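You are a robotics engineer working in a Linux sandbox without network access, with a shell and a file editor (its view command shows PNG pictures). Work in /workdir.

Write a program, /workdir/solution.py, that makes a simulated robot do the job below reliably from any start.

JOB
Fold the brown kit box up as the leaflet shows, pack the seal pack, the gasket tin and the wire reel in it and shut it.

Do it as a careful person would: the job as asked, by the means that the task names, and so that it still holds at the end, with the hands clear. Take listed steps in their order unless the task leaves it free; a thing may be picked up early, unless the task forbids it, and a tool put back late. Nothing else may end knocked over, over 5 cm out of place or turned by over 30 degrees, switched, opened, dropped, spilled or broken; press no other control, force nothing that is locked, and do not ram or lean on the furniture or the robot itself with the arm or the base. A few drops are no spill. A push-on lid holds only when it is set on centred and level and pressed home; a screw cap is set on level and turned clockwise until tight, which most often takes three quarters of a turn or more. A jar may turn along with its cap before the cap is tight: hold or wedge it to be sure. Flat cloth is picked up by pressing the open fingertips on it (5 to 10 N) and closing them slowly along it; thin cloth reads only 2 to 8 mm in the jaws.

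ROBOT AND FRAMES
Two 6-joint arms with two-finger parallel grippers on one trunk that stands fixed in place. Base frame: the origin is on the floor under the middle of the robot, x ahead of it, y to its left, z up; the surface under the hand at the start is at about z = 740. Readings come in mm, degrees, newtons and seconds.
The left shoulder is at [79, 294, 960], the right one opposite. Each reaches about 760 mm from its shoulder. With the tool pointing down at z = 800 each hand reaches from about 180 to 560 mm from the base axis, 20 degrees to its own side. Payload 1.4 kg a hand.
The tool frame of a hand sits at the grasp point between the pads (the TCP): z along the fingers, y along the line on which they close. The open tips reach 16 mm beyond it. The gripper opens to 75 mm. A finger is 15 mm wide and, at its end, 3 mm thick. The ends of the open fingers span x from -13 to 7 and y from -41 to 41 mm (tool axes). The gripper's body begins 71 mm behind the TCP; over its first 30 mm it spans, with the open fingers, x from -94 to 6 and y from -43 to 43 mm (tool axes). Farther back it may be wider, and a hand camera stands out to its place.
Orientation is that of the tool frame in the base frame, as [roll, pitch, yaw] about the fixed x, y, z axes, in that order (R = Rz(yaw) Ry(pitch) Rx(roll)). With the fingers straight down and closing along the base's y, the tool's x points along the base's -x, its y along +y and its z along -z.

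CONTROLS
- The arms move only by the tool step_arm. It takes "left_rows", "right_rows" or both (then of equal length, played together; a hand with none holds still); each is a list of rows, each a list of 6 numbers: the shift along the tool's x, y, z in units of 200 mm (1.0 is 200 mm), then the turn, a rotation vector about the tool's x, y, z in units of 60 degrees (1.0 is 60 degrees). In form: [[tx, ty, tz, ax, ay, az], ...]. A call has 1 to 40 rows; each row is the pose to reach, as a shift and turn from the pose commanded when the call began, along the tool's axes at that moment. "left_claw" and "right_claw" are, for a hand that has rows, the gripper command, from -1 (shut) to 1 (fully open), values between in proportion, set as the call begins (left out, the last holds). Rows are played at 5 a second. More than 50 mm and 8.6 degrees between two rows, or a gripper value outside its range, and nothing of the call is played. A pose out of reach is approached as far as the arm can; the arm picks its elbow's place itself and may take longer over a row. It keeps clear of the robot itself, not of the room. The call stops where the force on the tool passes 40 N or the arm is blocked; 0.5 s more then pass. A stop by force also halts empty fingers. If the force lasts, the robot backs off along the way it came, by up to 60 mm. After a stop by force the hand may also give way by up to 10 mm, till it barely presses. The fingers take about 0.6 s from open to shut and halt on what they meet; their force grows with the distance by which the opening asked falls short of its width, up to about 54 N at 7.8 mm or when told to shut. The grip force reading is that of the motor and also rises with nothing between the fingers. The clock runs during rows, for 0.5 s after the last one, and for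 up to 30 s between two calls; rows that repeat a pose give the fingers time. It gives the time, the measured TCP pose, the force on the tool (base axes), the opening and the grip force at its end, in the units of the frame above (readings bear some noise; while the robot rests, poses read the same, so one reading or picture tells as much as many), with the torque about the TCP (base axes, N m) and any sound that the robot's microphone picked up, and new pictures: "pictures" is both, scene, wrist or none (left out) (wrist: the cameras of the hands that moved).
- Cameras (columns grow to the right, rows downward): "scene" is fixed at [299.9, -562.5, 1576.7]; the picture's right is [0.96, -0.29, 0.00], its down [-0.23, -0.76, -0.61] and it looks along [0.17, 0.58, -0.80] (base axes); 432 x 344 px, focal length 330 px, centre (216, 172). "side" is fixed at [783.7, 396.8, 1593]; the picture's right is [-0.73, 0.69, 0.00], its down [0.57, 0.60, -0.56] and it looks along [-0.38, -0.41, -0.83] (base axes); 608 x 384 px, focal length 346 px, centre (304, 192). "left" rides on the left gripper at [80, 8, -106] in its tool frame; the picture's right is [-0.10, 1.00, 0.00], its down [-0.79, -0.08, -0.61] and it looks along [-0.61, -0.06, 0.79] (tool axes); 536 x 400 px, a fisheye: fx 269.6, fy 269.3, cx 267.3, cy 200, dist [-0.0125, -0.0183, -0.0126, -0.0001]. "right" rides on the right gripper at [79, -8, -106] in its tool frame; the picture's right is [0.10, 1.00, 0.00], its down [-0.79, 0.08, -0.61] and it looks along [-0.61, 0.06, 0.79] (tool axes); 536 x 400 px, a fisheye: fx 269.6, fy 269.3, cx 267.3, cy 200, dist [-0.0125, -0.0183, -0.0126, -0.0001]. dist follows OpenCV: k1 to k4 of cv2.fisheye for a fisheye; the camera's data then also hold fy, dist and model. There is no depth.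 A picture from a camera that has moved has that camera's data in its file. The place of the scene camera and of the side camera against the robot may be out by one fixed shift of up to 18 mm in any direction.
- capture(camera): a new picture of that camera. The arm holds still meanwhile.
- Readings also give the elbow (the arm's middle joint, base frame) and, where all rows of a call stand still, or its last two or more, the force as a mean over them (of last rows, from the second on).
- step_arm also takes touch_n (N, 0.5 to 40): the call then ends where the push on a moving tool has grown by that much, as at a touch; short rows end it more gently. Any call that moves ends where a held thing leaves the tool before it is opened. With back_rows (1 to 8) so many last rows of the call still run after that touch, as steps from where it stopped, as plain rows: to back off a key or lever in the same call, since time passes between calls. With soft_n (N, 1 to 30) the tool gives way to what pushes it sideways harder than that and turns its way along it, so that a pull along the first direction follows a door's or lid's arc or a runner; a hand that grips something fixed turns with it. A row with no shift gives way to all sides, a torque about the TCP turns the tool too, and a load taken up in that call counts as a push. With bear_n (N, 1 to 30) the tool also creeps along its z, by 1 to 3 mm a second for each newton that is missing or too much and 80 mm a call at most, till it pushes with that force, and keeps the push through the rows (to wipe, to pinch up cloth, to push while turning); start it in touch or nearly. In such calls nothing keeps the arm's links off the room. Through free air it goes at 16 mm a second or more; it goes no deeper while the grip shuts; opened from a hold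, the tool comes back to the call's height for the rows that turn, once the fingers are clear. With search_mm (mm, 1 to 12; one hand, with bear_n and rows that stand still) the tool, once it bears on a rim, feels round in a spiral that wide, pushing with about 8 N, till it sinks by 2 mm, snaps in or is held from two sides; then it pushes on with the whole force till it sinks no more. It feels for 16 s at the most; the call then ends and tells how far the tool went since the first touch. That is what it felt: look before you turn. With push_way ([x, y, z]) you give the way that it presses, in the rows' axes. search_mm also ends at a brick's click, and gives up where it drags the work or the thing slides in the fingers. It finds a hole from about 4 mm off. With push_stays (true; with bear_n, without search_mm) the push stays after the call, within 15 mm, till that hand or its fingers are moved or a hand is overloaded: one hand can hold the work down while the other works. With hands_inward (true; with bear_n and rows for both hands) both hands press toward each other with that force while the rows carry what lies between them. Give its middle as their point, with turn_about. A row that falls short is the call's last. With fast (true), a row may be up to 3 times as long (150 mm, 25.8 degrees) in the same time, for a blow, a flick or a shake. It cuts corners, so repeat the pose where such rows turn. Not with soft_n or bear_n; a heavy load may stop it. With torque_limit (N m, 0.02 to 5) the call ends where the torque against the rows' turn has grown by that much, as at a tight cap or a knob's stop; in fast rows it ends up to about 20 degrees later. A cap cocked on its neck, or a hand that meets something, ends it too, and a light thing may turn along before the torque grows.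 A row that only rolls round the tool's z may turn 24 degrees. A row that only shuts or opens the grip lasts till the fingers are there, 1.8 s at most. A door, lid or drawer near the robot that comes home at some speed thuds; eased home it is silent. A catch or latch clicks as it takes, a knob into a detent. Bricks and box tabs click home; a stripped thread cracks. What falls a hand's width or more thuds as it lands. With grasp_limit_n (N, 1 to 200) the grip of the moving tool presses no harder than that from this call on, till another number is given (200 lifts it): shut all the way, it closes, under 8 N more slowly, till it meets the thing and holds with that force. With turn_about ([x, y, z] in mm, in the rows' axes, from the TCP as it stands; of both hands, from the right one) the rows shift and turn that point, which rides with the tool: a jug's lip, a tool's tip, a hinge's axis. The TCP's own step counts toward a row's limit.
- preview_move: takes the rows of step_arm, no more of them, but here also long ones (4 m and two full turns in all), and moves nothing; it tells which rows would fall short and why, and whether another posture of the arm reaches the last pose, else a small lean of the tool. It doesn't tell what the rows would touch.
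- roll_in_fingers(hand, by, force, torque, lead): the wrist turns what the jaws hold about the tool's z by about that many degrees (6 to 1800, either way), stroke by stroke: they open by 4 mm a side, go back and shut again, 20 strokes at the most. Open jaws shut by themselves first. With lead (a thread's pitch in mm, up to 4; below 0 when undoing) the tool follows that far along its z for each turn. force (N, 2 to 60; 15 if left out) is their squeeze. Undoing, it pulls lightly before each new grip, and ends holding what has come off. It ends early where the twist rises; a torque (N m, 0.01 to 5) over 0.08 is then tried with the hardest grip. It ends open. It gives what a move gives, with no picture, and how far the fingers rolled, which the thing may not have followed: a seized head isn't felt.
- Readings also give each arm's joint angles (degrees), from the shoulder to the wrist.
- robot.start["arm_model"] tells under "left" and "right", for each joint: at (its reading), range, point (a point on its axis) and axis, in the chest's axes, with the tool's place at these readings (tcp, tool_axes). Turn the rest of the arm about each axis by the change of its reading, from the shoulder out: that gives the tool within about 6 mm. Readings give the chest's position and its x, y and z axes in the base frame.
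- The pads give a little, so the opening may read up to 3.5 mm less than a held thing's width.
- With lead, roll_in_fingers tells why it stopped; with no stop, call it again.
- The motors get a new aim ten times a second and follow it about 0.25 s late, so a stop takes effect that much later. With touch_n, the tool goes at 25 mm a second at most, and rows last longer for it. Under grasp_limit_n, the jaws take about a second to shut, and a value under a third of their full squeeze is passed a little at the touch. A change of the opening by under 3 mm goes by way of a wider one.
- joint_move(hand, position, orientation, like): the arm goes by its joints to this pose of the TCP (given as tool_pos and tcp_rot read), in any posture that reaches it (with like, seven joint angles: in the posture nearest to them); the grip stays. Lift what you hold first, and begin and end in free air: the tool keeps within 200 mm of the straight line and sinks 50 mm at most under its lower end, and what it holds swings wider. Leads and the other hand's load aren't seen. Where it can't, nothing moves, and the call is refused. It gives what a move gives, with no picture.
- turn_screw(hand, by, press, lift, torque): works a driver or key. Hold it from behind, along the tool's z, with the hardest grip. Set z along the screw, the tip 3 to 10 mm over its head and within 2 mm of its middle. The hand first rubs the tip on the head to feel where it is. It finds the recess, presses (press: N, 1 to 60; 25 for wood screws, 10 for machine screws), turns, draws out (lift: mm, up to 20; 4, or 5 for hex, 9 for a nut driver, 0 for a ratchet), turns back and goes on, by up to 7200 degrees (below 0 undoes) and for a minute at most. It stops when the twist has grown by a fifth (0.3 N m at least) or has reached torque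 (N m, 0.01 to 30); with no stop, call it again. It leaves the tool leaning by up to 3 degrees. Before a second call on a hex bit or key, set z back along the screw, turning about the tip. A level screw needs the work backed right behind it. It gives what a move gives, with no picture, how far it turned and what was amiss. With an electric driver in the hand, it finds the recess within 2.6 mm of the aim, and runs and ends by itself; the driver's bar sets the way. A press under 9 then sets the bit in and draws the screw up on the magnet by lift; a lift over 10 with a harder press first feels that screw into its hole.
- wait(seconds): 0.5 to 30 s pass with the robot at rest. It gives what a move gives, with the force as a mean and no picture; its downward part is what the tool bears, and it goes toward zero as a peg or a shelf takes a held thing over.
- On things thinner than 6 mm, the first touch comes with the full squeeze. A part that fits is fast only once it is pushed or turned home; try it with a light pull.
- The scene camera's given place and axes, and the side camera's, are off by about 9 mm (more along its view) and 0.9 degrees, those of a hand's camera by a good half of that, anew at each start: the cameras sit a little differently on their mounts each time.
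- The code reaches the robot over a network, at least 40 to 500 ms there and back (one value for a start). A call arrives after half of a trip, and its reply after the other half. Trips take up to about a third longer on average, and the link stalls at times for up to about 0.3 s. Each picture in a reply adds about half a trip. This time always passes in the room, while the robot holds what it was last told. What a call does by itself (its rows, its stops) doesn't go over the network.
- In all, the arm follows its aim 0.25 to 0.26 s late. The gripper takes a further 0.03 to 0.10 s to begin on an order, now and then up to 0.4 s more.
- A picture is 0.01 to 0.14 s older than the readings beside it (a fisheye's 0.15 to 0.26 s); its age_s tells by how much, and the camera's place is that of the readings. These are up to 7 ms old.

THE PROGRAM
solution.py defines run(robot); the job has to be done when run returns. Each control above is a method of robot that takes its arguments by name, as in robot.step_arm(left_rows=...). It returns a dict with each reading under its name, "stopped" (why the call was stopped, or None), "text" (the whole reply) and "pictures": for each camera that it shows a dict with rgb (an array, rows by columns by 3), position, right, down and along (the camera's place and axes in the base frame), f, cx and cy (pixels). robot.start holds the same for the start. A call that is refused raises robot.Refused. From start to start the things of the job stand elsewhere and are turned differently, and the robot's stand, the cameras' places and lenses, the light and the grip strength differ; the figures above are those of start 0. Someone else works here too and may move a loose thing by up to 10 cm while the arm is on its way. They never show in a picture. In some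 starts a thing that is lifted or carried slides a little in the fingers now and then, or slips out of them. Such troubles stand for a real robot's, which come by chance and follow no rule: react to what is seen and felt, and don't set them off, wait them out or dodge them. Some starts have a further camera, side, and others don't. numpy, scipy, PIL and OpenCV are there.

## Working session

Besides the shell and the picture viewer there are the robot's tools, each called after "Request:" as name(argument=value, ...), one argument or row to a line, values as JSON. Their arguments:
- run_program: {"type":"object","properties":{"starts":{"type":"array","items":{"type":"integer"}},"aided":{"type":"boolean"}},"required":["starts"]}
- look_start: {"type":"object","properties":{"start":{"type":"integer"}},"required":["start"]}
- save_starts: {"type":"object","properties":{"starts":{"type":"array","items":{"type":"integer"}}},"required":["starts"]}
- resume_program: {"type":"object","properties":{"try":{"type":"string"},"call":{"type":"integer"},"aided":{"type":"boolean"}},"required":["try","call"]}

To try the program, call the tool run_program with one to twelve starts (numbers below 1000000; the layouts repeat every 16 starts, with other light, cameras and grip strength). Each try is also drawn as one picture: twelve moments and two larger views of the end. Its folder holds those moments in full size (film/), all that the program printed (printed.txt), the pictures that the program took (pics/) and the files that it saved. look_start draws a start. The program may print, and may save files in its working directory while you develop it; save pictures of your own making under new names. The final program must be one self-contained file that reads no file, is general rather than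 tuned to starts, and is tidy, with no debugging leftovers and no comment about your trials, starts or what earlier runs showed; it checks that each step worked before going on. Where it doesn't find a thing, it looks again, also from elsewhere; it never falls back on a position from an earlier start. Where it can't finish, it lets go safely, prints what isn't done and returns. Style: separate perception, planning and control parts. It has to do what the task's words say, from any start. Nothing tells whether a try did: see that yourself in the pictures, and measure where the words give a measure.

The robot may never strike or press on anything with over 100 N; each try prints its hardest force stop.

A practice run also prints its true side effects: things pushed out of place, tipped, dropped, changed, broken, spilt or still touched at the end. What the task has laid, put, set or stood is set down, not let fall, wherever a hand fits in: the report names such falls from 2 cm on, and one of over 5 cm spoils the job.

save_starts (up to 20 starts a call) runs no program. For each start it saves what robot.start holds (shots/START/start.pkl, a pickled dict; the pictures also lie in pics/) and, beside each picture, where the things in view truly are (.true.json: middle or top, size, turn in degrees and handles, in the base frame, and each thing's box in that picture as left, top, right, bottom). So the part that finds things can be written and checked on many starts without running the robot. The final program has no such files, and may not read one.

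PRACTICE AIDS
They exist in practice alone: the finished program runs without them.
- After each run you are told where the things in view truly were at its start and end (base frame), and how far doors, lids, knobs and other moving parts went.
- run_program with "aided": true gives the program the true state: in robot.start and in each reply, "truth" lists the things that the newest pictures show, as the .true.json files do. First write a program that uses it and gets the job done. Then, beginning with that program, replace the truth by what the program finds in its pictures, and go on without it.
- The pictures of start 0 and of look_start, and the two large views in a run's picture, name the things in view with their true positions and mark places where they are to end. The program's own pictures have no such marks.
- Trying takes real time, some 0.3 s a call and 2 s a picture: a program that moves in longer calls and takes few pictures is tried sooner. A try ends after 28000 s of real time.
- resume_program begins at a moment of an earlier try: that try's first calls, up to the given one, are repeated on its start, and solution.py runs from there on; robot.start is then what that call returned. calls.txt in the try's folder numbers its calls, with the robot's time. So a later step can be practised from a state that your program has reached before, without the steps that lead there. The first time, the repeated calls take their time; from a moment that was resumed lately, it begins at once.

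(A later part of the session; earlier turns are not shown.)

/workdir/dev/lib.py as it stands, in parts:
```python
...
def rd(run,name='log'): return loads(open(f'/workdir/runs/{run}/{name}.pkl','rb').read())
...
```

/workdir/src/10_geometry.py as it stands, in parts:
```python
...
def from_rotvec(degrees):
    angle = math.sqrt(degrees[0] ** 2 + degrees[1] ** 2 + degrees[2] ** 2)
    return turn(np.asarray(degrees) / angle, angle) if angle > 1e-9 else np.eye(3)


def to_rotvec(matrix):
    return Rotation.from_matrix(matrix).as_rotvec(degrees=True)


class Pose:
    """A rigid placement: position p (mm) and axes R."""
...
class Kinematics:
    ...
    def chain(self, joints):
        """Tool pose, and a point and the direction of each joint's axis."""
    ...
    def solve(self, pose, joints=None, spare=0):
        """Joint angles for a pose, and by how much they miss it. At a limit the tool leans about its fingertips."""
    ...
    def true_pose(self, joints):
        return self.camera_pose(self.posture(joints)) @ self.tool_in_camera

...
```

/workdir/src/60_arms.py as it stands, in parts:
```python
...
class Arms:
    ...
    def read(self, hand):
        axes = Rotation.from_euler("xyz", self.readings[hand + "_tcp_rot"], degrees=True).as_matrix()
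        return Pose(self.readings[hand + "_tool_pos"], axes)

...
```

```bash
cd /workdir; cat runs/067_start{4,13}/dev.txt | cut -c1-210 | grep -v MISHAP
```

```text
[[-148.0, 173.0], [-88.0, 118.0], [0.0, 0.0], [2.0, 175.0], [-88.0, 88.0], [2.0, 178.0], [-118.0, 118.0]]
right [-3. 20. 60. 86. 40.  0.] err [-0.1  0.3 -0.4 -1.5 -0.  -0.3] F [1.3, -0.3, -0.6] T [0.02, -0.07, -0.01] [-3.1, 20.3, 0.0, 59.7, 84.4, 40.0, -0.2] [ 415. -191. 1123.]
right [-3. 20. 30. 86. 40.  0.] err [-0.2  1.1 -2.1 -3.  -0.2 -0.4] F [0.3, 0.6, -0.3] T [0.02, -0.16, -0.01] [-3.2, 20.7, 0.0, 28.6, 82.7, 39.9, -0.3] [ 432. -193. 1259.]
right [-3. 45. 30. 86. 40.  0.] err [ 0.2 -0.1  0.9 -8.2  0.1  0.2] F [0.3, 0.2, -1.3] T [-0.03, -0.27, -0.01] [-2.8, 44.8, 0.0, 31.1, 77.7, 40.1, 0.2] [ 536. -196. 1083.]
right [-3. 56. 30. 86. 40.  0.] err [  0.1   0.3  -0.4 -10.6   0.1  -0.1] F [0.6, 0.5, -0.9] T [-0.02, -0.37, -0.02] [-2.9, 56.1, 0.0, 30.0, 75.1, 40.1, 0.0] [ 562. -198.  998.]
right [-3. 66. 30. 86. 40.  0.] err [  0.2   0.9  -1.5 -13.5   0.1  -0.1] F [0.8, 0.8, -1.7] T [0.01, -0.51, 0.0] [-2.8, 66.9, 0.0, 28.4, 72.5, 40.1, -0.1] [ 573. -198.  914.]
right [-20.  66.  30.  86.  40.   0.] err [  0.1  -0.3   0.4 -10.5   0.2   0.3] F [-0.9, 0.2, -1.3] T [-0.12, -0.32, -0.02] [-19.9, 65.7, 0.0, 30.3, 75.6, 40.2, 0.3] [ 567. -348.  917.]
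right [-3. 45. 60. 86. 40.  0.] err [-0.   0.6 -0.7 -3.7  0.1 -0.1] F [0.9, 0.2, 0.2] T [0.02, -0.11, -0.02] [-3.0, 45.5, 0.0, 59.6, 82.1, 40.1, 0.0] [ 460. -194.  965.]
left [-3. 20. 60. 86. 40.  0.] err [-0.1 -0.1  0.  -0.2 -0.1  0.1] F [0.1, -0.5, 0.1] T [0.02, 0.02, 0.01] [-3.0, 20.0, 0.0, 60.0, 85.8, 40.0, 0.1] [ 409.  191. 1124.]
left [-3. 20. 30. 86. 40.  0.] err [ 0.2  0.4 -1.   0.4  0.3  0.2] F [-0.5, -0.4, -0.8] T [0.06, -0.04, 0.0] [-2.8, 20.2, 0.0, 29.3, 86.3, 40.2, 0.2] [ 420.  190. 1252.]
left [-3. 45. 30. 86. 40.  0.] err [ 0.1  1.8 -3.3  2.   0.1  0.2] F [2.4, 0.3, 1.2] T [-0.02, 0.02, -0.01] [-2.9, 46.8, 0.0, 26.6, 88.1, 40.2, 0.1] [ 512.  196. 1082.]
left [-3. 56. 30. 86. 40.  0.] err [-0.1  0.6 -1.   0.4 -0.1  0. ] F [-0.2, 0.4, -0.1] T [-0.02, 0.01, 0.01] [-3.1, 56.7, 0.0, 28.9, 86.4, 39.9, 0.0] [528. 198. 999.]
left [-3. 66. 30. 86. 40.  0.] err [-0.  -0.5  1.  -1.   0.1  0.1] F [0.6, -0.2, 0.1] T [-0.03, 0.01, 0.02] [-3.0, 65.7, 0.0, 30.8, 85.2, 40.1, 0.1] [528. 197. 921.]
left [-20.  66.  30.  86.  40.   0.] err [-0.   0.1 -0.2 -0.3  0.   0.2] F [-2.0, -0.4, -1.0] T [0.05, -0.02, -0.01] [-20.0, 65.9, 0.0, 30.1, 85.5, 40.0, 0.2] [538. 338. 922.]
left [-3. 45. 60. 86. 40.  0.] err [-0.2  0.  -0.2 -0.1 -0.   0.1] F [-0.3, -1.2, -0.1] T [0.02, 0.01, 0.01] [-3.1, 45.1, 0.0, 59.8, 85.9, 40.0, 0.2] [448. 194. 972.]
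clock: 129.6
left_tool_pos: [338.9, 245.2, 983.6]
left_tcp_rot: [179.8, -0.9, -179.8]
left_contact_force: [0.8, 0.6, 0.2]
left_mean force: [0.96, 0.12, 0.27]
left_wrist_torque: [0.0, 0.02, -0.05]
left_gripper_width: 75.2
left_gripper_force: 0.1
left_joint angles: [9.6, 12.9, 0.0, 89.5, 78.5, 90.0, 9.8]
left_elbow: [136.9, 287.3, 1219.3]
right_tool_pos: [272.0, -2.6, 950.3]
right_tcp_rot: [179.3, -0.1, -179.9]
right_contact_force: [0.6, 0.5, -0.1]
right_mean force: [0.23, 0.42, 0.14]
right_wrist_torque: [0.01, -0.01, -0.01]
right_gripper_width: 74.9
right_gripper_force: 0.1
right_joint angles: [49.0, 26.7, 0.0, 78.4, 74.5, 89.4, 48.9]
right_elbow: [151.2, -191.3, 1195.2]
left joints allow a turn about the tool's z of: [130.0, -110.0]
chest position: [-0.1, 0.1, 959.9]
chest axes: [[1.0, 0.0, 0.0], [0.0, 1.0, 0.0], [0.0, 0.0, 1.0]]
[[-148.0, 173.0], [-88.0, 118.0], [0.0, 0.0], [2.0, 175.0], [-88.0, 88.0], [2.0, 178.0], [-118.0, 118.0]]
right [-3. 20. 60. 86. 40.  0.] err [ 0.1 -0.  -0.  -0.1  0.1  0.2] F [-0.6, 0.6, -0.3] T [0.0, 0.02, 0.01] [-2.9, 20.0, 0.0, 59.9, 86.0, 40.2, 0.2] [ 408. -190. 1124.]
right [-3. 20. 30. 86. 40.  0.] err [ 0.   0.2 -0.3  0.2  0.1 -0. ] F [-2.0, 0.8, -1.8] T [-0.04, -0.04, -0.03] [-3.0, 20.0, 0.0, 29.8, 86.1, 40.1, 0.0] [ 420. -192. 1251.]
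right [-3. 45. 30. 86. 40.  0.] err [ 0.   0.6 -0.7 -0.9  0.1  0.1] F [-0.9, 0.2, -0.5] T [-0.02, -0.05, 0.02] [-3.0, 45.4, 0.0, 29.6, 84.9, 40.1, 0.1] [ 516. -197. 1082.]
right [-3. 56. 30. 86. 40.  0.] err [ 0.1 -0.1  0.1 -1.6  0.2  0.1] F [-1.5, 0.3, 0.7] T [-0.02, -0.04, 0.03] [-2.9, 55.7, 0.0, 30.3, 84.3, 40.2, 0.2] [ 531. -197.  999.]
right [-3. 66. 30. 86. 40.  0.] err [ 0.1 -0.1 -0.4 -1.6  0.1  0.1] F [-0.3, -0.3, 1.3] T [-0.03, -0.06, 0.01] [-2.9, 65.5, 0.0, 30.4, 83.9, 40.1, 0.2] [ 533. -197.  923.]
right [-20.  66.  30.  86.  40.   0.] err [ 0.   0.3 -0.  -0.9  0.2  0.2] F [0.5, -0.9, -0.1] T [-0.01, -0.05, -0.02] [-20.0, 66.0, 0.0, 30.4, 84.8, 40.2, 0.2] [ 539. -339.  919.]
right [-3. 45. 60. 86. 40.  0.] err [-0.1  0.1  0.5 -0.5  0.1  0. ] F [0.7, 0.1, 0.7] T [-0.02, 0.02, -0.01] [-3.1, 45.1, 0.0, 60.5, 85.5, 40.1, 0.0] [ 447. -193.  969.]
left [-3. 20. 60. 86. 40.  0.] err [-0.1  0.1  0.1 -0.5  0.   0.1] F [-0.4, -0.2, -0.3] T [-0.03, -0.04, 0.03] [-3.1, 20.1, 0.0, 60.0, 85.5, 40.0, 0.1] [ 411.  192. 1123.]
left [-3. 20. 30. 86. 40.  0.] err [-0.1  0.8 -1.8 -1.5  0.1 -0.1] F [0.1, -1.0, -1.5] T [0.0, -0.07, 0.0] [-3.0, 21.0, 0.0, 27.9, 84.7, 40.0, -0.2] [ 427.  192. 1256.]
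left [-3. 45. 30. 86. 40.  0.] err [-0.1 -0.1 -0.4 -5.5 -0.  -0.1] F [-0.1, -0.8, -0.7] T [-0.01, -0.17, 0.01] [-3.1, 44.9, 0.0, 29.6, 80.4, 40.0, -0.1] [ 529.  198. 1088.]
left [-3. 56. 30. 86. 40.  0.] err [-0.2  0.  -1.  -8.4  0.1 -0.6] F [-4.1, -1.3, -2.4] T [0.0, -0.33, -0.02] [-3.1, 56.2, 0.0, 28.7, 77.8, 40.1, -0.5] [ 556.  200. 1002.]
left [-3. 66. 30. 86. 40.  0.] err [-0.  -0.6  0.6 -8.8  0.1  0.2] F [2.3, 0.2, -0.1] T [0.02, -0.23, 0.01] [-3.0, 65.6, 0.0, 30.0, 77.6, 40.1, 0.1] [554. 198. 919.]
left [-20.  66.  30.  86.  40.   0.] err [-0.2  0.5 -0.7 -7.2  0.2 -0.3] F [0.3, -0.5, -0.1] T [0.1, -0.25, -0.01] [-20.2, 66.6, 0.0, 29.2, 78.9, 40.2, -0.3] [559. 348. 915.]
left [-3. 45. 60. 86. 40.  0.] err [-0.1 -0.2  0.3 -2.2  0.1 -0. ] F [0.2, -0.2, 0.5] T [0.03, -0.06, 0.03] [-3.2, 44.8, 0.0, 60.2, 83.9, 40.1, -0.1] [453. 194. 969.]
clock: 121.9
left_tool_pos: [245.7, 486.9, 1019.8]
left_tcp_rot: [179.4, 0.1, 179.8]
left_contact_force: [1.6, 0.0, 0.4]
left_mean force: [0.9, 0.21, 0.38]
left_wrist_torque: [-0.03, -0.01, 0.0]
left_gripper_width: 75.1
left_gripper_force: 0.0
left_joint angles: [-38.9, 5.4, 0.0, 89.9, 84.3, 90.4, -39.1]
left_elbow: [95.8, 327.3, 1222.0]
right_tool_pos: [326.1, -77.5, 949.6]
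right_tcp_rot: [-179.8, 0.1, -179.9]
right_contact_force: [0.2, -0.3, -0.5]
right_mean force: [0.65, 0.55, -0.04]
right_wrist_torque: [0.01, 0.0, -0.04]
right_gripper_width: 75.2
right_gripper_force: 0.1
right_joint angles: [35.8, 24.5, 0.0, 81.5, 73.9, 90.2, 35.6]
right_elbow: [164.9, -222.4, 1198.9]
left joints allow a turn about the tool's z of: [80.0, -170.0]
chest position: [0.0, 0.1, 960.0]
chest axes: [[1.0, 0.0, 0.0], [0.0, 1.0, 0.0], [0.0, 0.0, 1.0]]
```

```bash
cd /workdir; cat > /tmp/a.py <<'E'
exec(open('/workdir/dev/lib.py').read())
import re
for s in (4,13):
    job=rd(f'064_start{s}','state_4')[0]
    for l in open(f'/workdir/runs/067_start{s}/dev.txt'):
        m=re.match(r'(left|right) \[.*T \[.*?\] (\[.*?\])',l)
        if m:
            K=job.arms.kinematics[m[1]]; q=np.delete(eval(m[2]),2); T=K.true_pose(q); lim=K.limits.copy(); K.limits=lim+(-30,30); K.limits[2,0]=0.5
            qt,miss=K.solve(T,q); K.limits=lim
            R=K.chain(q)[0]
            print(s,m[1],q,'->',qt,round(miss),T.p-R.p,to_rotvec(T.R@R.R.T))
E
python3 /tmp/a.py
```

```text
4 right [-3.1 20.3 59.7 84.4 40.  -0.2] -> [-6.5 17.6 64.6 87.1 39.6 -1.6] 0 [-17.8 -18.6  -4.8] [ 0.5  3.8 -2.5]
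4 right [-3.2 20.7 28.6 82.7 39.9 -0.3] -> [-6.7 14.5 39.6 82.7 39.2 -1.6] 0 [-18.  -19.3 -11.9] [ 0.2  3.7 -2.4]
4 right [-2.8 44.8 31.1 77.7 40.1  0.2] -> [-6.1 41.4 38.6 78.9 39.7 -1. ] 0 [-15.4 -25.3  -8.1] [ 0.4  4.4 -2.5]
4 right [-2.9 56.1 30.  75.1 40.1  0. ] -> [-6.2 53.6 36.1 76.9 39.7 -1.2] 0 [-14.7 -26.8  -6.9] [ 0.5  4.5 -2.5]
4 right [-2.8 66.9 28.4 72.5 40.1 -0.1] -> [-6.1 65.4 33.  75.  39.8 -1.3] 0 [-14.1 -27.5  -5.7] [ 0.6  4.6 -2.5]
4 right [-19.9  65.7  30.3  75.6  40.2   0.3] -> [-23.2  64.6  34.2  78.4  39.5  -0.9] 0 [-20.7 -21.2  -4.1] [ 2.3  4.1 -2.5]
4 right [-3.  45.5 59.6 82.1 40.1  0. ] -> [-6.3 44.5 62.7 85.2 39.9 -1.2] 0 [-13.6 -21.5   0.8] [ 0.7  4.2 -2.6]
4 left [-3.  20.  60.  85.8 40.   0.1] -> [ 0.5 17.8 62.  82.2 41.3 -0.8] 0 [ -4.1 -18.4   1.5] [ 1.5 -4.4 -3.7]
4 left [-2.8 20.2 29.3 86.3 40.2  0.2] -> [ 0.8 18.1 31.3 82.7 41.4 -0.7] 0 [ -4.6 -19.6   7.6] [ 1.3 -4.3 -3.1]
4 left [-2.9 46.8 26.6 88.1 40.2  0.1] -> [ 0.7 42.7 32.9 82.2 41.5 -0.7] 0 [ -2.7 -24.9   3.1] [ 1.5 -4.3 -3.6]
4 left [-3.1 56.7 28.9 86.4 39.9  0. ] -> [ 0.4 52.2 36.1 79.9 41.2 -0.8] 0 [ -2.8 -25.7   1. ] [ 1.5 -4.4 -3.8]
4 left [-3.  65.7 30.8 85.2 40.1  0.1] -> [ 0.5 61.  38.6 78.3 41.5 -0.7] 0 [ -3.3 -25.4  -0.7] [ 1.5 -4.4 -4.1]
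4 left [-20.   65.9  30.1  85.5  40.    0.2] -> [-16.7  61.4  37.5  79.   41.2  -0.9] 0 [  4.4 -24.1  -0.1] [ 2.6 -3.9 -4. ]
4 left [-3.1 45.1 59.8 85.9 40.   0.2] -> [ 0.4 42.3 63.3 81.2 41.4 -0.6] 0 [ -5.3 -20.4  -2.5] [ 1.4 -4.6 -4.2]
13 right [-2.9 20.  59.9 86.  40.2  0.2] -> [-3.  16.6 65.  86.2 40.  -2.1] 0 [-17.7  -0.3  -2.6] [-0.1  0.1  1.4]
13 right [-3.  20.  29.8 86.1 40.1  0. ] -> [-3.3 13.7 40.  84.  39.5 -2.1] 0 [-18.8  -0.6  -4.6] [-0.5  0.1  1.1]
13 right [-3.  45.4 29.6 84.9 40.1  0.1] -> [-2.9 40.3 38.8 82.7 39.9 -1.9] 0 [-15.1   0.8  -1.6] [-0.2  0.4  1.4]
13 right [-2.9 55.7 30.3 84.3 40.2  0.2] -> [-2.7 51.4 38.5 82.4 40.1 -1.8] 0 [-13.6   1.3  -0.6] [-0.   0.4  1.5]
13 right [-2.9 65.5 30.4 83.9 40.1  0.2] -> [-2.7 61.9 37.5 82.4 40.  -1.8] 0 [-12.3   1.6   0.4] [0.1 0.4 1.5]
13 right [-20.   66.   30.4  84.8  40.2   0.2] -> [-19.9  63.1  36.4  84.   39.8  -2. ] 0 [-10.7   4.4   0.2] [0.6 0.3 1.5]
13 right [-3.1 45.1 60.5 85.5 40.1  0. ] -> [-2.9 42.8 64.6 85.5 40.1 -2.2] 0 [-13.9   0.7   0.9] [0.3 0.1 1.5]
13 left [-3.1 20.1 60.  85.5 40.   0.1] -> [-2.5 17.3 63.7 87.5 42.3  1.5] 0 [-20.6  -1.1  -3.7] [1.8 4.2 0.8]
13 left [-3.  21.  27.9 84.7 40.  -0.2] -> [-2.2 14.9 38.2 83.8 42.4  1.1] 0 [-20.   -2.  -11.1] [0.9 4.3 1.5]
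13 left [-3.1 44.9 29.6 80.4 40.  -0.1] -> [-2.5 40.  38.5 79.8 42.3  1.2] 0 [-19.2  -1.7  -5.9] [1.5 4.4 1.1]
13 left [-3.1 56.2 28.7 77.8 40.1 -0.5] -> [-2.6 51.6 37.3 77.2 42.4  0.7] 0 [-18.5  -1.4  -4.2] [1.7 4.4 0.9]
13 left [-3.  65.6 30.  77.6 40.1  0.1] -> [-2.6 61.7 37.4 77.5 42.4  1.3] 0 [-17.7  -0.9  -1.8] [2.  4.4 0.6]
13 left [-20.2  66.6  29.2  78.9  40.2  -0.3] -> [-19.9  62.8  36.4  79.   42.2   0.8] 0 [-16.5  -5.5  -0.3] [0.4 4.6 0.5]
13 left [-3.2 44.8 60.2 83.9 40.1 -0.1] -> [-2.7 42.8 63.2 85.8 42.3  1.3] 0 [-17.4  -0.4   1.7] [2.2 4.1 0. ]
```

```bash
cd /workdir; cat > /tmp/a.py <<'E'
exec(open('/workdir/dev/lib.py').read())
import re
for s in (4,13):
    job=rd(f'064_start{s}','state_4')[0]
    for l in open(f'/workdir/runs/067_start{s}/dev.txt'):
        m=re.match(r'(left|right) \[.*T \[.*?\] (\[.*?\])',l)
        if m:
            K=job.arms.kinematics[m[1]]; q=np.delete(eval(m[2]),2); T=K.true_pose(q); lim=K.limits.copy(); K.limits=lim+(-30,30); K.limits[2,0]=0.5
            R=K.chain(q)[0]; w=to_rotvec(T.R@R.R.T)*(1,1,0)
            out=[K.solve(Pose(R.p+(dx,0,0),from_rotvec(w)@R.R),q)[0][[2,3]] for dx in (-3,0,3,6)]; K.limits=lim
            print(s,m[1],q,'->',*out,w)
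E
python3 /tmp/a.py
```

```text
4 right [-3.1 20.3 59.7 84.4 40.  -0.2] -> [56.2 89.2] [54.9 89.6] [53.6 90. ] [52.2 90.4] [ 0.5  3.8 -0. ]
4 right [-3.2 20.7 28.6 82.7 39.9 -0.3] -> [ 8.2 96.2] [18. 91.] [29.1 84.5] [28.6 84.4] [ 0.2  3.7 -0. ]
4 right [-2.8 44.8 31.1 77.7 40.1  0.2] -> [ 8.1 92.9] [ 9.7 92. ] [29.4 81.1] [31.1 79.4] [ 0.4  4.4 -0. ]
4 right [-2.9 56.1 30.  75.1 40.1  0. ] -> [ 8.5 89.8] [29.7 78.1] [30.  77.7] [30.  77.4] [ 0.5  4.5 -0. ]
4 right [-2.8 66.9 28.4 72.5 40.1 -0.1] -> [27.  76.5] [28.4 75.7] [28.4 75.5] [28.4 75.3] [ 0.6  4.6 -0. ]
4 right [-19.9  65.7  30.3  75.6  40.2   0.3] -> [ 8.7 90.5] [29.4 78.9] [30.3 78.1] [30.3 77.8] [ 2.3  4.1 -0. ]
4 right [-3.  45.5 59.6 82.1 40.1  0. ] -> [55.6 87.4] [53.8 88.2] [52. 89.] [50.  89.8] [ 0.7  4.2 -0. ]
4 left [-3.  20.  60.  85.8 40.   0.1] -> [65.5 80.2] [64.5 80.4] [63.5 80.7] [62.4 80.9] [ 1.5 -4.4 -0. ]
4 left [-2.8 20.2 29.3 86.3 40.2  0.2] -> [41.8 77.4] [40.6 77.7] [39.2 78.1] [37.8 78.5] [ 1.3 -4.3 -0. ]
4 left [-2.9 46.8 26.6 88.1 40.2  0.1] -> [42.4 77.1] [40.2 78. ] [37.9 78.9] [35.2 80.1] [ 1.5 -4.3 -0. ]
4 left [-3.1 56.7 28.9 86.4 39.9  0. ] -> [44.6 75.1] [42.3 76.1] [39.8 77.2] [37.1 78.5] [ 1.5 -4.4 -0. ]
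4 left [-3.  65.7 30.8 85.2 40.1  0.1] -> [46.5 73.6] [44.2 74.7] [41.7 75.8] [38.9 77.1] [ 1.5 -4.4 -0. ]
4 left [-20.   65.9  30.1  85.5  40.    0.2] -> [46.  73.9] [43.9 74.8] [41.6 75.7] [39.2 76.7] [ 2.6 -3.9 -0. ]
4 left [-3.1 45.1 59.8 85.9 40.   0.2] -> [66.6 79.1] [65.3 79.6] [63.9 80.1] [62.4 80.7] [ 1.4 -4.6 -0. ]
13 right [-2.9 20.  59.9 86.  40.2  0.2] -> [60.8 85.9] [59.7 86.1] [58.6 86.4] [57.4 86.8] [-0.1  0.1  0. ]
13 right [-3.  20.  29.8 86.1 40.1  0. ] -> [29.8 86.8] [27.4 87.6] [24.6 88.8] [20.5 90.5] [-0.5  0.1  0. ]
13 right [-3.  45.4 29.6 84.9 40.1  0.1] -> [31.2 84.7] [27.3 86.4] [21.7 89.1] [13.8 92.7] [-0.2  0.4  0. ]
13 right [-2.9 55.7 30.3 84.3 40.2  0.2] -> [32.4 83.7] [28.3 85.6] [22.5 88.5] [13.8 92.6] [-0.   0.4  0. ]
13 right [-2.9 65.5 30.4 83.9 40.1  0.2] -> [32.9 83.1] [28.6 85.2] [22.4 88.2] [13.8 92.3] [0.1 0.4 0. ]
13 right [-20.   66.   30.4  84.8  40.2   0.2] -> [32.1 84.6] [28.2 86.4] [22.6 89. ] [13.8 93.1] [0.6 0.3 0. ]
13 right [-3.1 45.1 60.5 85.5 40.1  0. ] -> [61.9 85.1] [60.4 85.7] [58.8 86.4] [57.2 87.1] [0.3 0.1 0. ]
13 left [-3.1 20.1 60.  85.5 40.   0.1] -> [54.  91.9] [52.7 92.3] [51.3 92.7] [49.9 93.2] [1.8 4.2 0. ]
13 left [-3.  21.  27.9 84.7 40.  -0.2] -> [27.9 88.5] [27.9 88.2] [27.9 87.8] [27.9 87.5] [0.9 4.3 0. ]
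13 left [-3.1 44.9 29.6 80.4 40.  -0.1] -> [29.7 84. ] [29.6 83.7] [29.6 83.4] [29.6 83.1] [1.5 4.4 0. ]
13 left [-3.1 56.2 28.7 77.8 40.1 -0.5] -> [29.4 80.8] [28.7 81.2] [28.7 80.9] [28.7 80.7] [1.7 4.4 0. ]
13 left [-3.  65.6 30.  77.6 40.1  0.1] -> [ 9.1 91.9] [30.3 80.3] [30.  80.3] [30. 80.] [2.  4.4 0. ]
13 left [-20.2  66.6  29.2  78.9  40.2  -0.3] -> [25.2 84.2] [30.3 80.9] [29.2 81.5] [29.2 81.2] [0.4 4.6 0. ]
13 left [-3.2 44.8 60.2 83.9 40.1 -0.1] -> [56.  88.7] [54.2 89.4] [52.4 90.2] [50.5 91. ] [2.2 4.1 0. ]
```

```bash
cd /workdir; cat dev/dry.py; cat dev/ed.py; for s in 1 14; do grep -E '^  T[0-9]|MISHAP|^==' runs/064_start$s/dev.txt | sed -n '/== 7/,/== 8/p' | cut -c1-190; done; sed -n '/== 12/,$p' runs/064_start14/dev.txt | cut -c1-200
```

```text
exec(open('/workdir/dev/lib.py').read())
import inspect as _i
class DryRobot:
    def __init__(s,i): s.start=start(i)
STAT={}
def note(**k):
    f=[x.function for x in _i.stack(0) if x.filename.endswith(('70_folder.py','75_packer.py','67_scene.py')) and x.function not in('pin','pinned','pinch','release','unpin','__enter__')]
    d=STAT.setdefault((f[-1] if f else '?')+TAG[0],{})
    ln=[x.lineno for x in _i.stack(0) if f and x.function==f[-1]]
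    for n,v in k.items(): d[n]=min(d.get(n,(1e9,)),(v,ln[0] if ln else 0,str(KK[0])))
TAG=['']; KK=[0]
class DryArms(Arms):
    def __init__(s,r):
        Arms.__init__(s,r); s.q={h:Arms.joints(s,h) for h in HANDS}; s.qc=dict(s.q); s.w={h:75 for h in HANDS}; s.t=0
    def joints(s,h): return s.q[h]
    def opening(s,h): return s.w[h]
    def wait(s,t): s.t+=t
    def check(s,**more):
        b={h:s.router.body(h,s.q[h],hand_spheres(s.w[h])) for h in HANDS}; c={h:s.router.body(h,s.qc[h],hand_spheres(s.w[h])) for h in HANDS}
        big={h:(b[h][0][b[h][1]>12],b[h][1][b[h][1]>12]) for h in HANDS}
        lf=s.router.blocks[-1]
        note(apart=min(s.router.apart(b['left'],b['right']),s.router.apart(c['left'],c['right'])),stand=min((distance_to_block(x[0],*Router.STAND)-x[1]).min() for x in b.values()),
             table=min((x[0][:,2]-740-x[1]).min() for x in big.values()),leaf=min((distance_to_block(lf[0](x[0]),*lf[1:])-x[1]).min() for x in b.values()),**more); return b
    def follow(s,paths,openings=None,step=30,hold=0,**o):
        for h,w in (openings or {}).items(): s.w[h]=max(w,2.6) if 'grasp_limit_n' not in o else max(w,40)
        for k in range(max(len(p) for p in paths.values())):
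            KK[0]=k
            for h,p in paths.items():
                if k<len(p):
                    K=s.kinematics[h]; q=K.joints_for(p[k],s.q[h]); j=np.abs(q-s.q[h]).max(); s.q[h]=q; s.qc[h]=q+K.strain(q,p[k]); T=K.true_pose(q)
                    note(mm=-np.linalg.norm(T(TIP)-p[k](TIP)),deg=-T.gap(p[k])[1],jump=-j)
            s.check()
    def travel(s,goals,openings=None,hold=1):
        KK[0]='goal'; want=goals; goals={h:s.router.rest(h) if p is None else s.kinematics[h].joints_for(p) for h,p in goals.items()}
        sp={h:np.vstack([hand_spheres(max(s.w[h],(openings or {}).get(h,0))),s.loads[h]]) for h in HANDS}; plan=s.router.plan(s.q,goals,sp); s.w.update(openings or {})
        for h,p in want.items():
            if p: T=s.kinematics[h].true_pose(goals[h]); note(mm=-np.linalg.norm(T(TIP)-p(TIP)),deg=-T.gap(p)[1])
        for k in range(len(plan['left'])):
            KK[0]=f't{k}/{len(plan["left"])}'; s.q={h:plan[h][k] for h in HANDS}; s.qc=dict(s.q); b=s.check(); note(trav=min(s.router.room(b[h]) for h in goals))
class T0:
    edge=(190,0); foot=(700,0); near_limit=Table.near_limit; far_limit=Table.far_limit; clutter=Region(np.zeros(Region.GRID.shape[:2])); not_bare=Region(Region.GRID[...,0]<220)
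def dry_job(i,x,y,yaw=0,foot=(700,0),**ang):
    job=Job.__new__(Job); job.arms=A=DryArms(DryRobot(i)); job.scene=S=Scene(A); job.folder=Folder(A,S); job.packer=Packer(A,S)
    S.table=T0(); S.table.foot=foot; S.update(Box(dict(x=x,y=y,yaw=yaw,**ang))); STAT.clear()
    def ins(expected=None,done=None):
        S.update(S.box.changed(expected or {})); TAG[0]=''; A.travel(box_views(S.box)[0],dict.fromkeys(HANDS,75))
    S.inspect=ins; return job
def report():
    for k,d in STAT.items():
        lim=dict(apart=30,stand=10,table=4,leaf=8,mm=-2,deg=-6,jump=-45,trav=3); bad={n:f'{v[0]:.0f}@{v[1]}:{v[2]}' for n,v in d.items() if v[0]<lim[n]}
        if bad: print('  ',k,bad)
def sub(p,a,b,n=1):
    p='/workdir/'+p; s=open(p).read(); assert s.count(a)>=1,(p,a); open(p,'w').write(s.replace(a,b) if n==0 else s.replace(a,b,n))
def between(p,a,b,new):
    p='/workdir/'+p; s=open(p).read(); i=s.index(a); j=s.index(b,i) if b else len(s); open(p,'w').write(s[:i]+new+s[j:])
== 7 lock the inner wall call 278 real 941
  T0 [281] lock_front FW91 WT99 IW23 nFE94 nS91 d [0. 0. 0.] z0 L [31. 69. 28.] w52 F[ 1. -1.  6.] R [ -4. -41.  -2.] w0 F[-1.  1. 19.]
  T1 [283] squeeze FW90 WT98 IW54 nFE91 nS91 d [0. 0. 0.] z0 L [32. 74. 23.] w24 F[ 1. -1.  4.] R [ -4. -41.  -2.] w0 F[-1.  1. 19.]
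  T2 [285] squeeze FW89 WT85 IW79 nFE90 nS89 d [0. 0. 0.] z0 L [31. 76. 23.] w16 F[-1.  1.  2.] R [ -4. -41.  -2.] w0 F[-1.  0. 19.]
  T3 [287] squeeze FW89 WT86 IW78 nFE90 nS89 d [0. 0. 0.] z0 L [31. 76. 23.] w16 F[-1.  2.  2.] R [ -4. -41.  -2.] w0 F[-0.  1. 18.]
  MISHAP ('the inner wall does not lie against the front wall',) ['lock_front:1810', 'g:2281', 'attempt:2021', 'improve:2030']
  T4 [301] lock_front FW87 WT76 IW58 nFE89 nS88 d [0. 0. 0.] z0 L [28. 64. 16.] w46 F[-1.  1.  0.] R [ -1. -42.  -2.] w0 F[ 0.  1. 18.]
  T5 [303] squeeze FW89 WT81 IW85 nFE90 nS89 d [0. 0. 0.] z0 L [29. 78. 15.] w18 F[2. 0. 2.] R [ -1. -42.  -2.] w0 F[ 1.  0. 19.]
  T6 [305] squeeze FW90 WT72 IW108 nFE90 nS88 d [0. 0. 0.] z0 L [28. 80. 16.] w8 F[ 0.  1. -2.] R [ -1. -42.  -2.] w0 F[ 0.  1. 20.]
  T7 [307] squeeze FW90 WT73 IW107 nFE90 nS88 d [0. 0. 0.] z0 L [28. 80. 15.] w9 F[-1.  1. -1.] R [ -1. -42.  -2.] w0 F[ 1.  0. 19.]
  T8 [310] press_tabs FW90 WT73 IW107 nFE90 nS88 d [0. 0. 0.] z1 L [29. 79. 16.] w9 F[-2.  1. -1.] R [-47.  86.  61.] w0 F[-2. -1.  1.]
  T9 [312] press_tabs FW90 WT75 IW105 nFE90 nS89 d [0. 0. 0.] z1 L [29. 80. 14.] w9 F[ 0. -0.  3.] R [-50.  86.  55.] w0 F[ 0. -1.  8.]
  T10 [314] press_tabs FW90 WT80 IW100 nFE90 nS89 d [0. 0. 0.] z1 L [28. 80. 13.] w9 F[-0.  0.  8.] R [-50.  85.  53.] w0 F[ 1. -1. 12.]
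  T11 [316] press_tabs FW90 WT80 IW100 nFE90 nS89 d [ 0. -1. -1.] z1 L [30. 79. 16.] w9 F[ 0. -0. -0.] R [-51.  11.  69.] w0 F[ 0.  1. -1.]
  T12 [318] lock_front FW90 WT80 IW99 nFE90 nS89 d [ 0. -1. -1.] z1 L [32. 78. 17.] w46 F[ 0. -0.  0.] R [-51.  11.  69.] w0 F[ 0.  0. -0.]
  T13 [320] lock_front FW90 WT80 IW99 nFE90 nS89 d [ 0. -1. -1.] z1 L [32. 79. 76.] w46 F[-1.  1. -1.] R [-51.  11.  69.] w0 F[ 0. -0. -0.]
== 8 raise the back wall call 325 real 1111
== 7 lock the inner wall call 252 real 846
  T0 [255] lock_front FW91 WT98 IW26 nFE92 nS91 d [0. 0. 0.] z0 L [31. 70. 30.] w51 F[0. 0. 5.] R [ -1. -38.   2.] w0 F[-4. -2. 22.]
  T1 [257] squeeze FW90 WT97 IW60 nFE90 nS90 d [1. 0. 0.] z0 L [32. 75. 23.] w20 F[-2.  2.  3.] R [ -1. -38.   2.] w0 F[-4. -2. 21.]
  T2 [259] squeeze FW90 WT77 IW90 nFE90 nS88 d [ 1.  0. -1.] z0 L [32. 77. 24.] w14 F[-1.  2.  2.] R [ -1. -38.   2.] w0 F[-4. -2. 22.]
  T3 [261] squeeze FW89 WT78 IW90 nFE90 nS88 d [ 1.  0. -1.] z0 L [32. 77. 24.] w15 F[0. 1. 3.] R [ -1. -38.   2.] w0 F[-4. -1. 22.]
  MISHAP ('the inner wall does not lie against the front wall',) ['lock_front:1810', 'g:2281', 'attempt:2021', 'improve:2030']
  T4 [275] lock_front FW87 WT70 IW64 nFE89 nS87 d [0. 0. 0.] z0 L [29. 65. 17.] w46 F[-0.  0.  1.] R [  1. -41.   2.] w0 F[-2. -0. 21.]
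  T5 [277] squeeze FW90 WT73 IW98 nFE90 nS88 d [0. 0. 0.] z0 L [29. 78. 13.] w16 F[-2.  2. -1.] R [  1. -41.   2.] w0 F[-3. -1. 22.]
  T6 [279] squeeze FW90 WT73 IW107 nFE90 nS88 d [0. 0. 0.] z0 L [30. 81. 13.] w8 F[ 1.  1. -1.] R [  2. -41.   2.] w0 F[-4. -2. 22.]
  T7 [281] squeeze FW90 WT73 IW107 nFE90 nS88 d [0. 0. 0.] z0 L [30. 81. 13.] w9 F[-1.  0. -2.] R [  2. -41.   2.] w0 F[-3. -1. 21.]
  T8 [284] press_tabs FW90 WT73 IW107 nFE90 nS88 d [0. 0. 0.] z1 L [30. 81. 13.] w9 F[-1. -0. -1.] R [-48.  87.  61.] w0 F[2. 1. 0.]
  T9 [286] press_tabs FW90 WT76 IW105 nFE90 nS89 d [ 0.  0. -1.] z1 L [30. 81. 13.] w9 F[1. 1. 2.] R [-48.  87.  57.] w0 F[-2. -2.  9.]
  T10 [288] press_tabs FW90 WT80 IW100 nFE90 nS89 d [ 0.  0. -1.] z1 L [30. 81. 11.] w9 F[-0.  0.  7.] R [-49.  86.  55.] w0 F[-0. -2. 12.]
  T11 [290] press_tabs FW90 WT80 IW100 nFE90 nS89 d [ 0.  0. -1.] z1 L [31. 81. 13.] w9 F[ 0.  0. -0.] R [-50.  10.  71.] w0 F[ 1.  0. -1.]
  T12 [292] lock_front FW90 WT80 IW99 nFE90 nS89 d [ 0.  0. -1.] z0 L [31. 80. 15.] w46 F[0. 1. 1.] R [-50.  10.  71.] w0 F[2. 0. 0.]
  T13 [294] lock_front FW90 WT80 IW99 nFE90 nS89 d [ 0.  0. -1.] z0 L [30. 80. 76.] w46 F[-0.  0. -1.] R [-50.  10.  71.] w0 F[ 0.  0. -1.]
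== 8 raise the back wall call 299 real 1035
== 12 shut the lid call 445 real 1542
  T14 [447] shut LID22 FL53 nW91 d [0. 0. 0.] z0 [-336.   89.] L [-1. 91. -1.] w0 F[ 0.  1. 16.] R [  -1. -348.   55.] w0 F[ 0. -1. -0.]
  T15 [449] stand_back_wall BW18 LID30 FL53 nW91 fW92 d [0. 0. 0.] z0 [-175.  113.] L [-1. 90. -0.] w0 F[ 0. -0. 14.] R [   1. -188.   79.] w0 F[ 2. -0. -0.]
  T16 [451] stand_back_wall BW32 LID33 nW91 fW92 d [0. 5. 0.] z0 [-122.   86.] L [-1. 90. -0.] w0 F[-0.  2. 14.] R [  -1. -134.   52.] w0 F[ 1. -2. -1.]
  T17 [453] stand_back_wall BW44 LID42 nW91 fW92 d [0. 5. 0.] z3 [-109.   89.] L [-1. 90. -0.] w0 F[ 0.  1. 14.] R [  -1. -120.   55.] w26 F[ 0. -2. -1.]
  T18 [455] stand_back_wall BW57 LID48 nW91 fW92 d [1. 5. 0.] z6 [-90.  91.] L [-1. 91. -0.] w0 F[ 1.  1. 15.] R [  -0. -102.   57.] w50 F[-1. -2.  0.]
  T19 [457] stand_back_wall BW90 LID34 nW91 fW92 d [0. 5. 0.] z0 [-58.  92.] L [-1. 91. -0.] w0 F[ 0. -0. 14.] R [ -2. -70.  59.] w50 F[-1. -3.  2.]
  T20 [459] stand_back_wall BW89 LID32 nW91 fW92 d [0. 5. 0.] z0 [-57.  94.] L [-1. 91. -0.] w0 F[-0.  1. 14.] R [ -1. -69.  60.] w61 F[-0. -3.  0.]
  T21 [461] stand_back_wall BW88 LID34 nW91 fW92 d [0. 5. 0.] z0 [-54.  94.] L [-1. 90. -0.] w0 F[-0.  2. 14.] R [ -2. -67.  60.] w72 F[ 1. -2. -0.]
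  T22 [463] lower_lid BW90 LID65 FL52 nW91 d [0. 5. 0.] z0 [-26.  76.] L [-1. 91. -0.] w0 F[ 0.  1. 13.] R [ -4. -55.  54.] w72 F[-0. -7.  4.]
  T23 [466] lower_lid BW90 LID65 FL52 nW91 d [0. 5. 0.] z0 [-27.  76.] L [-1. 90. -0.] w0 F[ 1.  1. 15.] R [ -4. -56.  55.] w72 F[-2. -3.  2.]
  T24 [468] shut BW90 LID67 FL51 nW91 d [0. 5. 0.] z0 [-26.  74.] L [ -1. 128.  62.] w0 F[ 0.  0. -0.] R [ -4. -55.  53.] w72 F[ 0. -0.  1.]
  T25 [470] tuck_flap BW90 LID66 FL72 fW92 d [0. 9. 0.] z0 [-22.  75.] L [ 1. 93. 61.] w0 F[-1.  4. -2.] R [ -3. -51.  54.] w72 F[-1. -5.  5.]
  T26 [472] tuck_flap BW90 LID62 FL101 fW92 d [ 0. 11.  0.] z0 [-22.  79.] L [ 1. 75. 61.] w0 F[ 0.  3. -2.] R [ -3. -51.  58.] w72 F[-0. -5.  6.]
  T27 [474] tuck_flap BW90 LID62 FL114 fW92 d [ 2. 19.  1.] z0 [-15.  78.] L [ 2. 74. 63.] w0 F[ 0.  2. -3.] R [ -1. -46.  60.] w72 F[-1. -5.  9.]
  T28 [476] tuck_flap BW90 LID66 FL114 fW92 d [ 2. 19.  1.] z0 [-14.  73.] L [ 1. 78. 61.] w0 F[ 0.  2. -4.] R [ -1. -46.  56.] w72 F[-0. -3. 10.]
  T29 [478] tuck_flap BW89 LID72 FL113 fW92 d [ 2. 19.  1.] z0 [-16.  69.] L [ 1. 79. 61.] w0 F[ 0.  3. -3.] R [ -1. -48.  52.] w72 F[ 0. -2. 10.]
  T30 [480] tuck_flap BW89 LID72 FL112 fW92 d [ 2. 19.  1.] z0 [-16.  68.] L [ 1. 79. 61.] w0 F[ 1.  2. -5.] R [ -1. -48.  51.] w72 F[-1. -3. 16.]
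  T31 [482] tuck_flap BW89 LID72 FL112 fW92 d [ 2. 19.  1.] z0 [-16.  68.] L [ 1. 79. 61.] w0 F[ 1.  2. -6.] R [ -1. -48.  51.] w73 F[ 0. -2. 18.]
  T32 [484] tuck_flap BW89 LID72 FL112 fW92 d [ 2. 19.  1.] z0 [-17.  67.] L [ 1. 80. 61.] w0 F[ 1.  2. -6.] R [ -2. -49.  50.] w73 F[-1. -3. 20.]
  MISHAP ('the flap does not go in',) ['tuck_flap:1925', 'shut:1880', 'g:2281', 'attempt:2021']
[493] t1133 n2 q0.66 at 453,40,1.8 err 8.3,1.3,-0.2 BW=92/88 LID=84/95 FL=73/85 nBE=84/90 fBE=86/90
== end 13 call 493 clock 1133 real 1673
```

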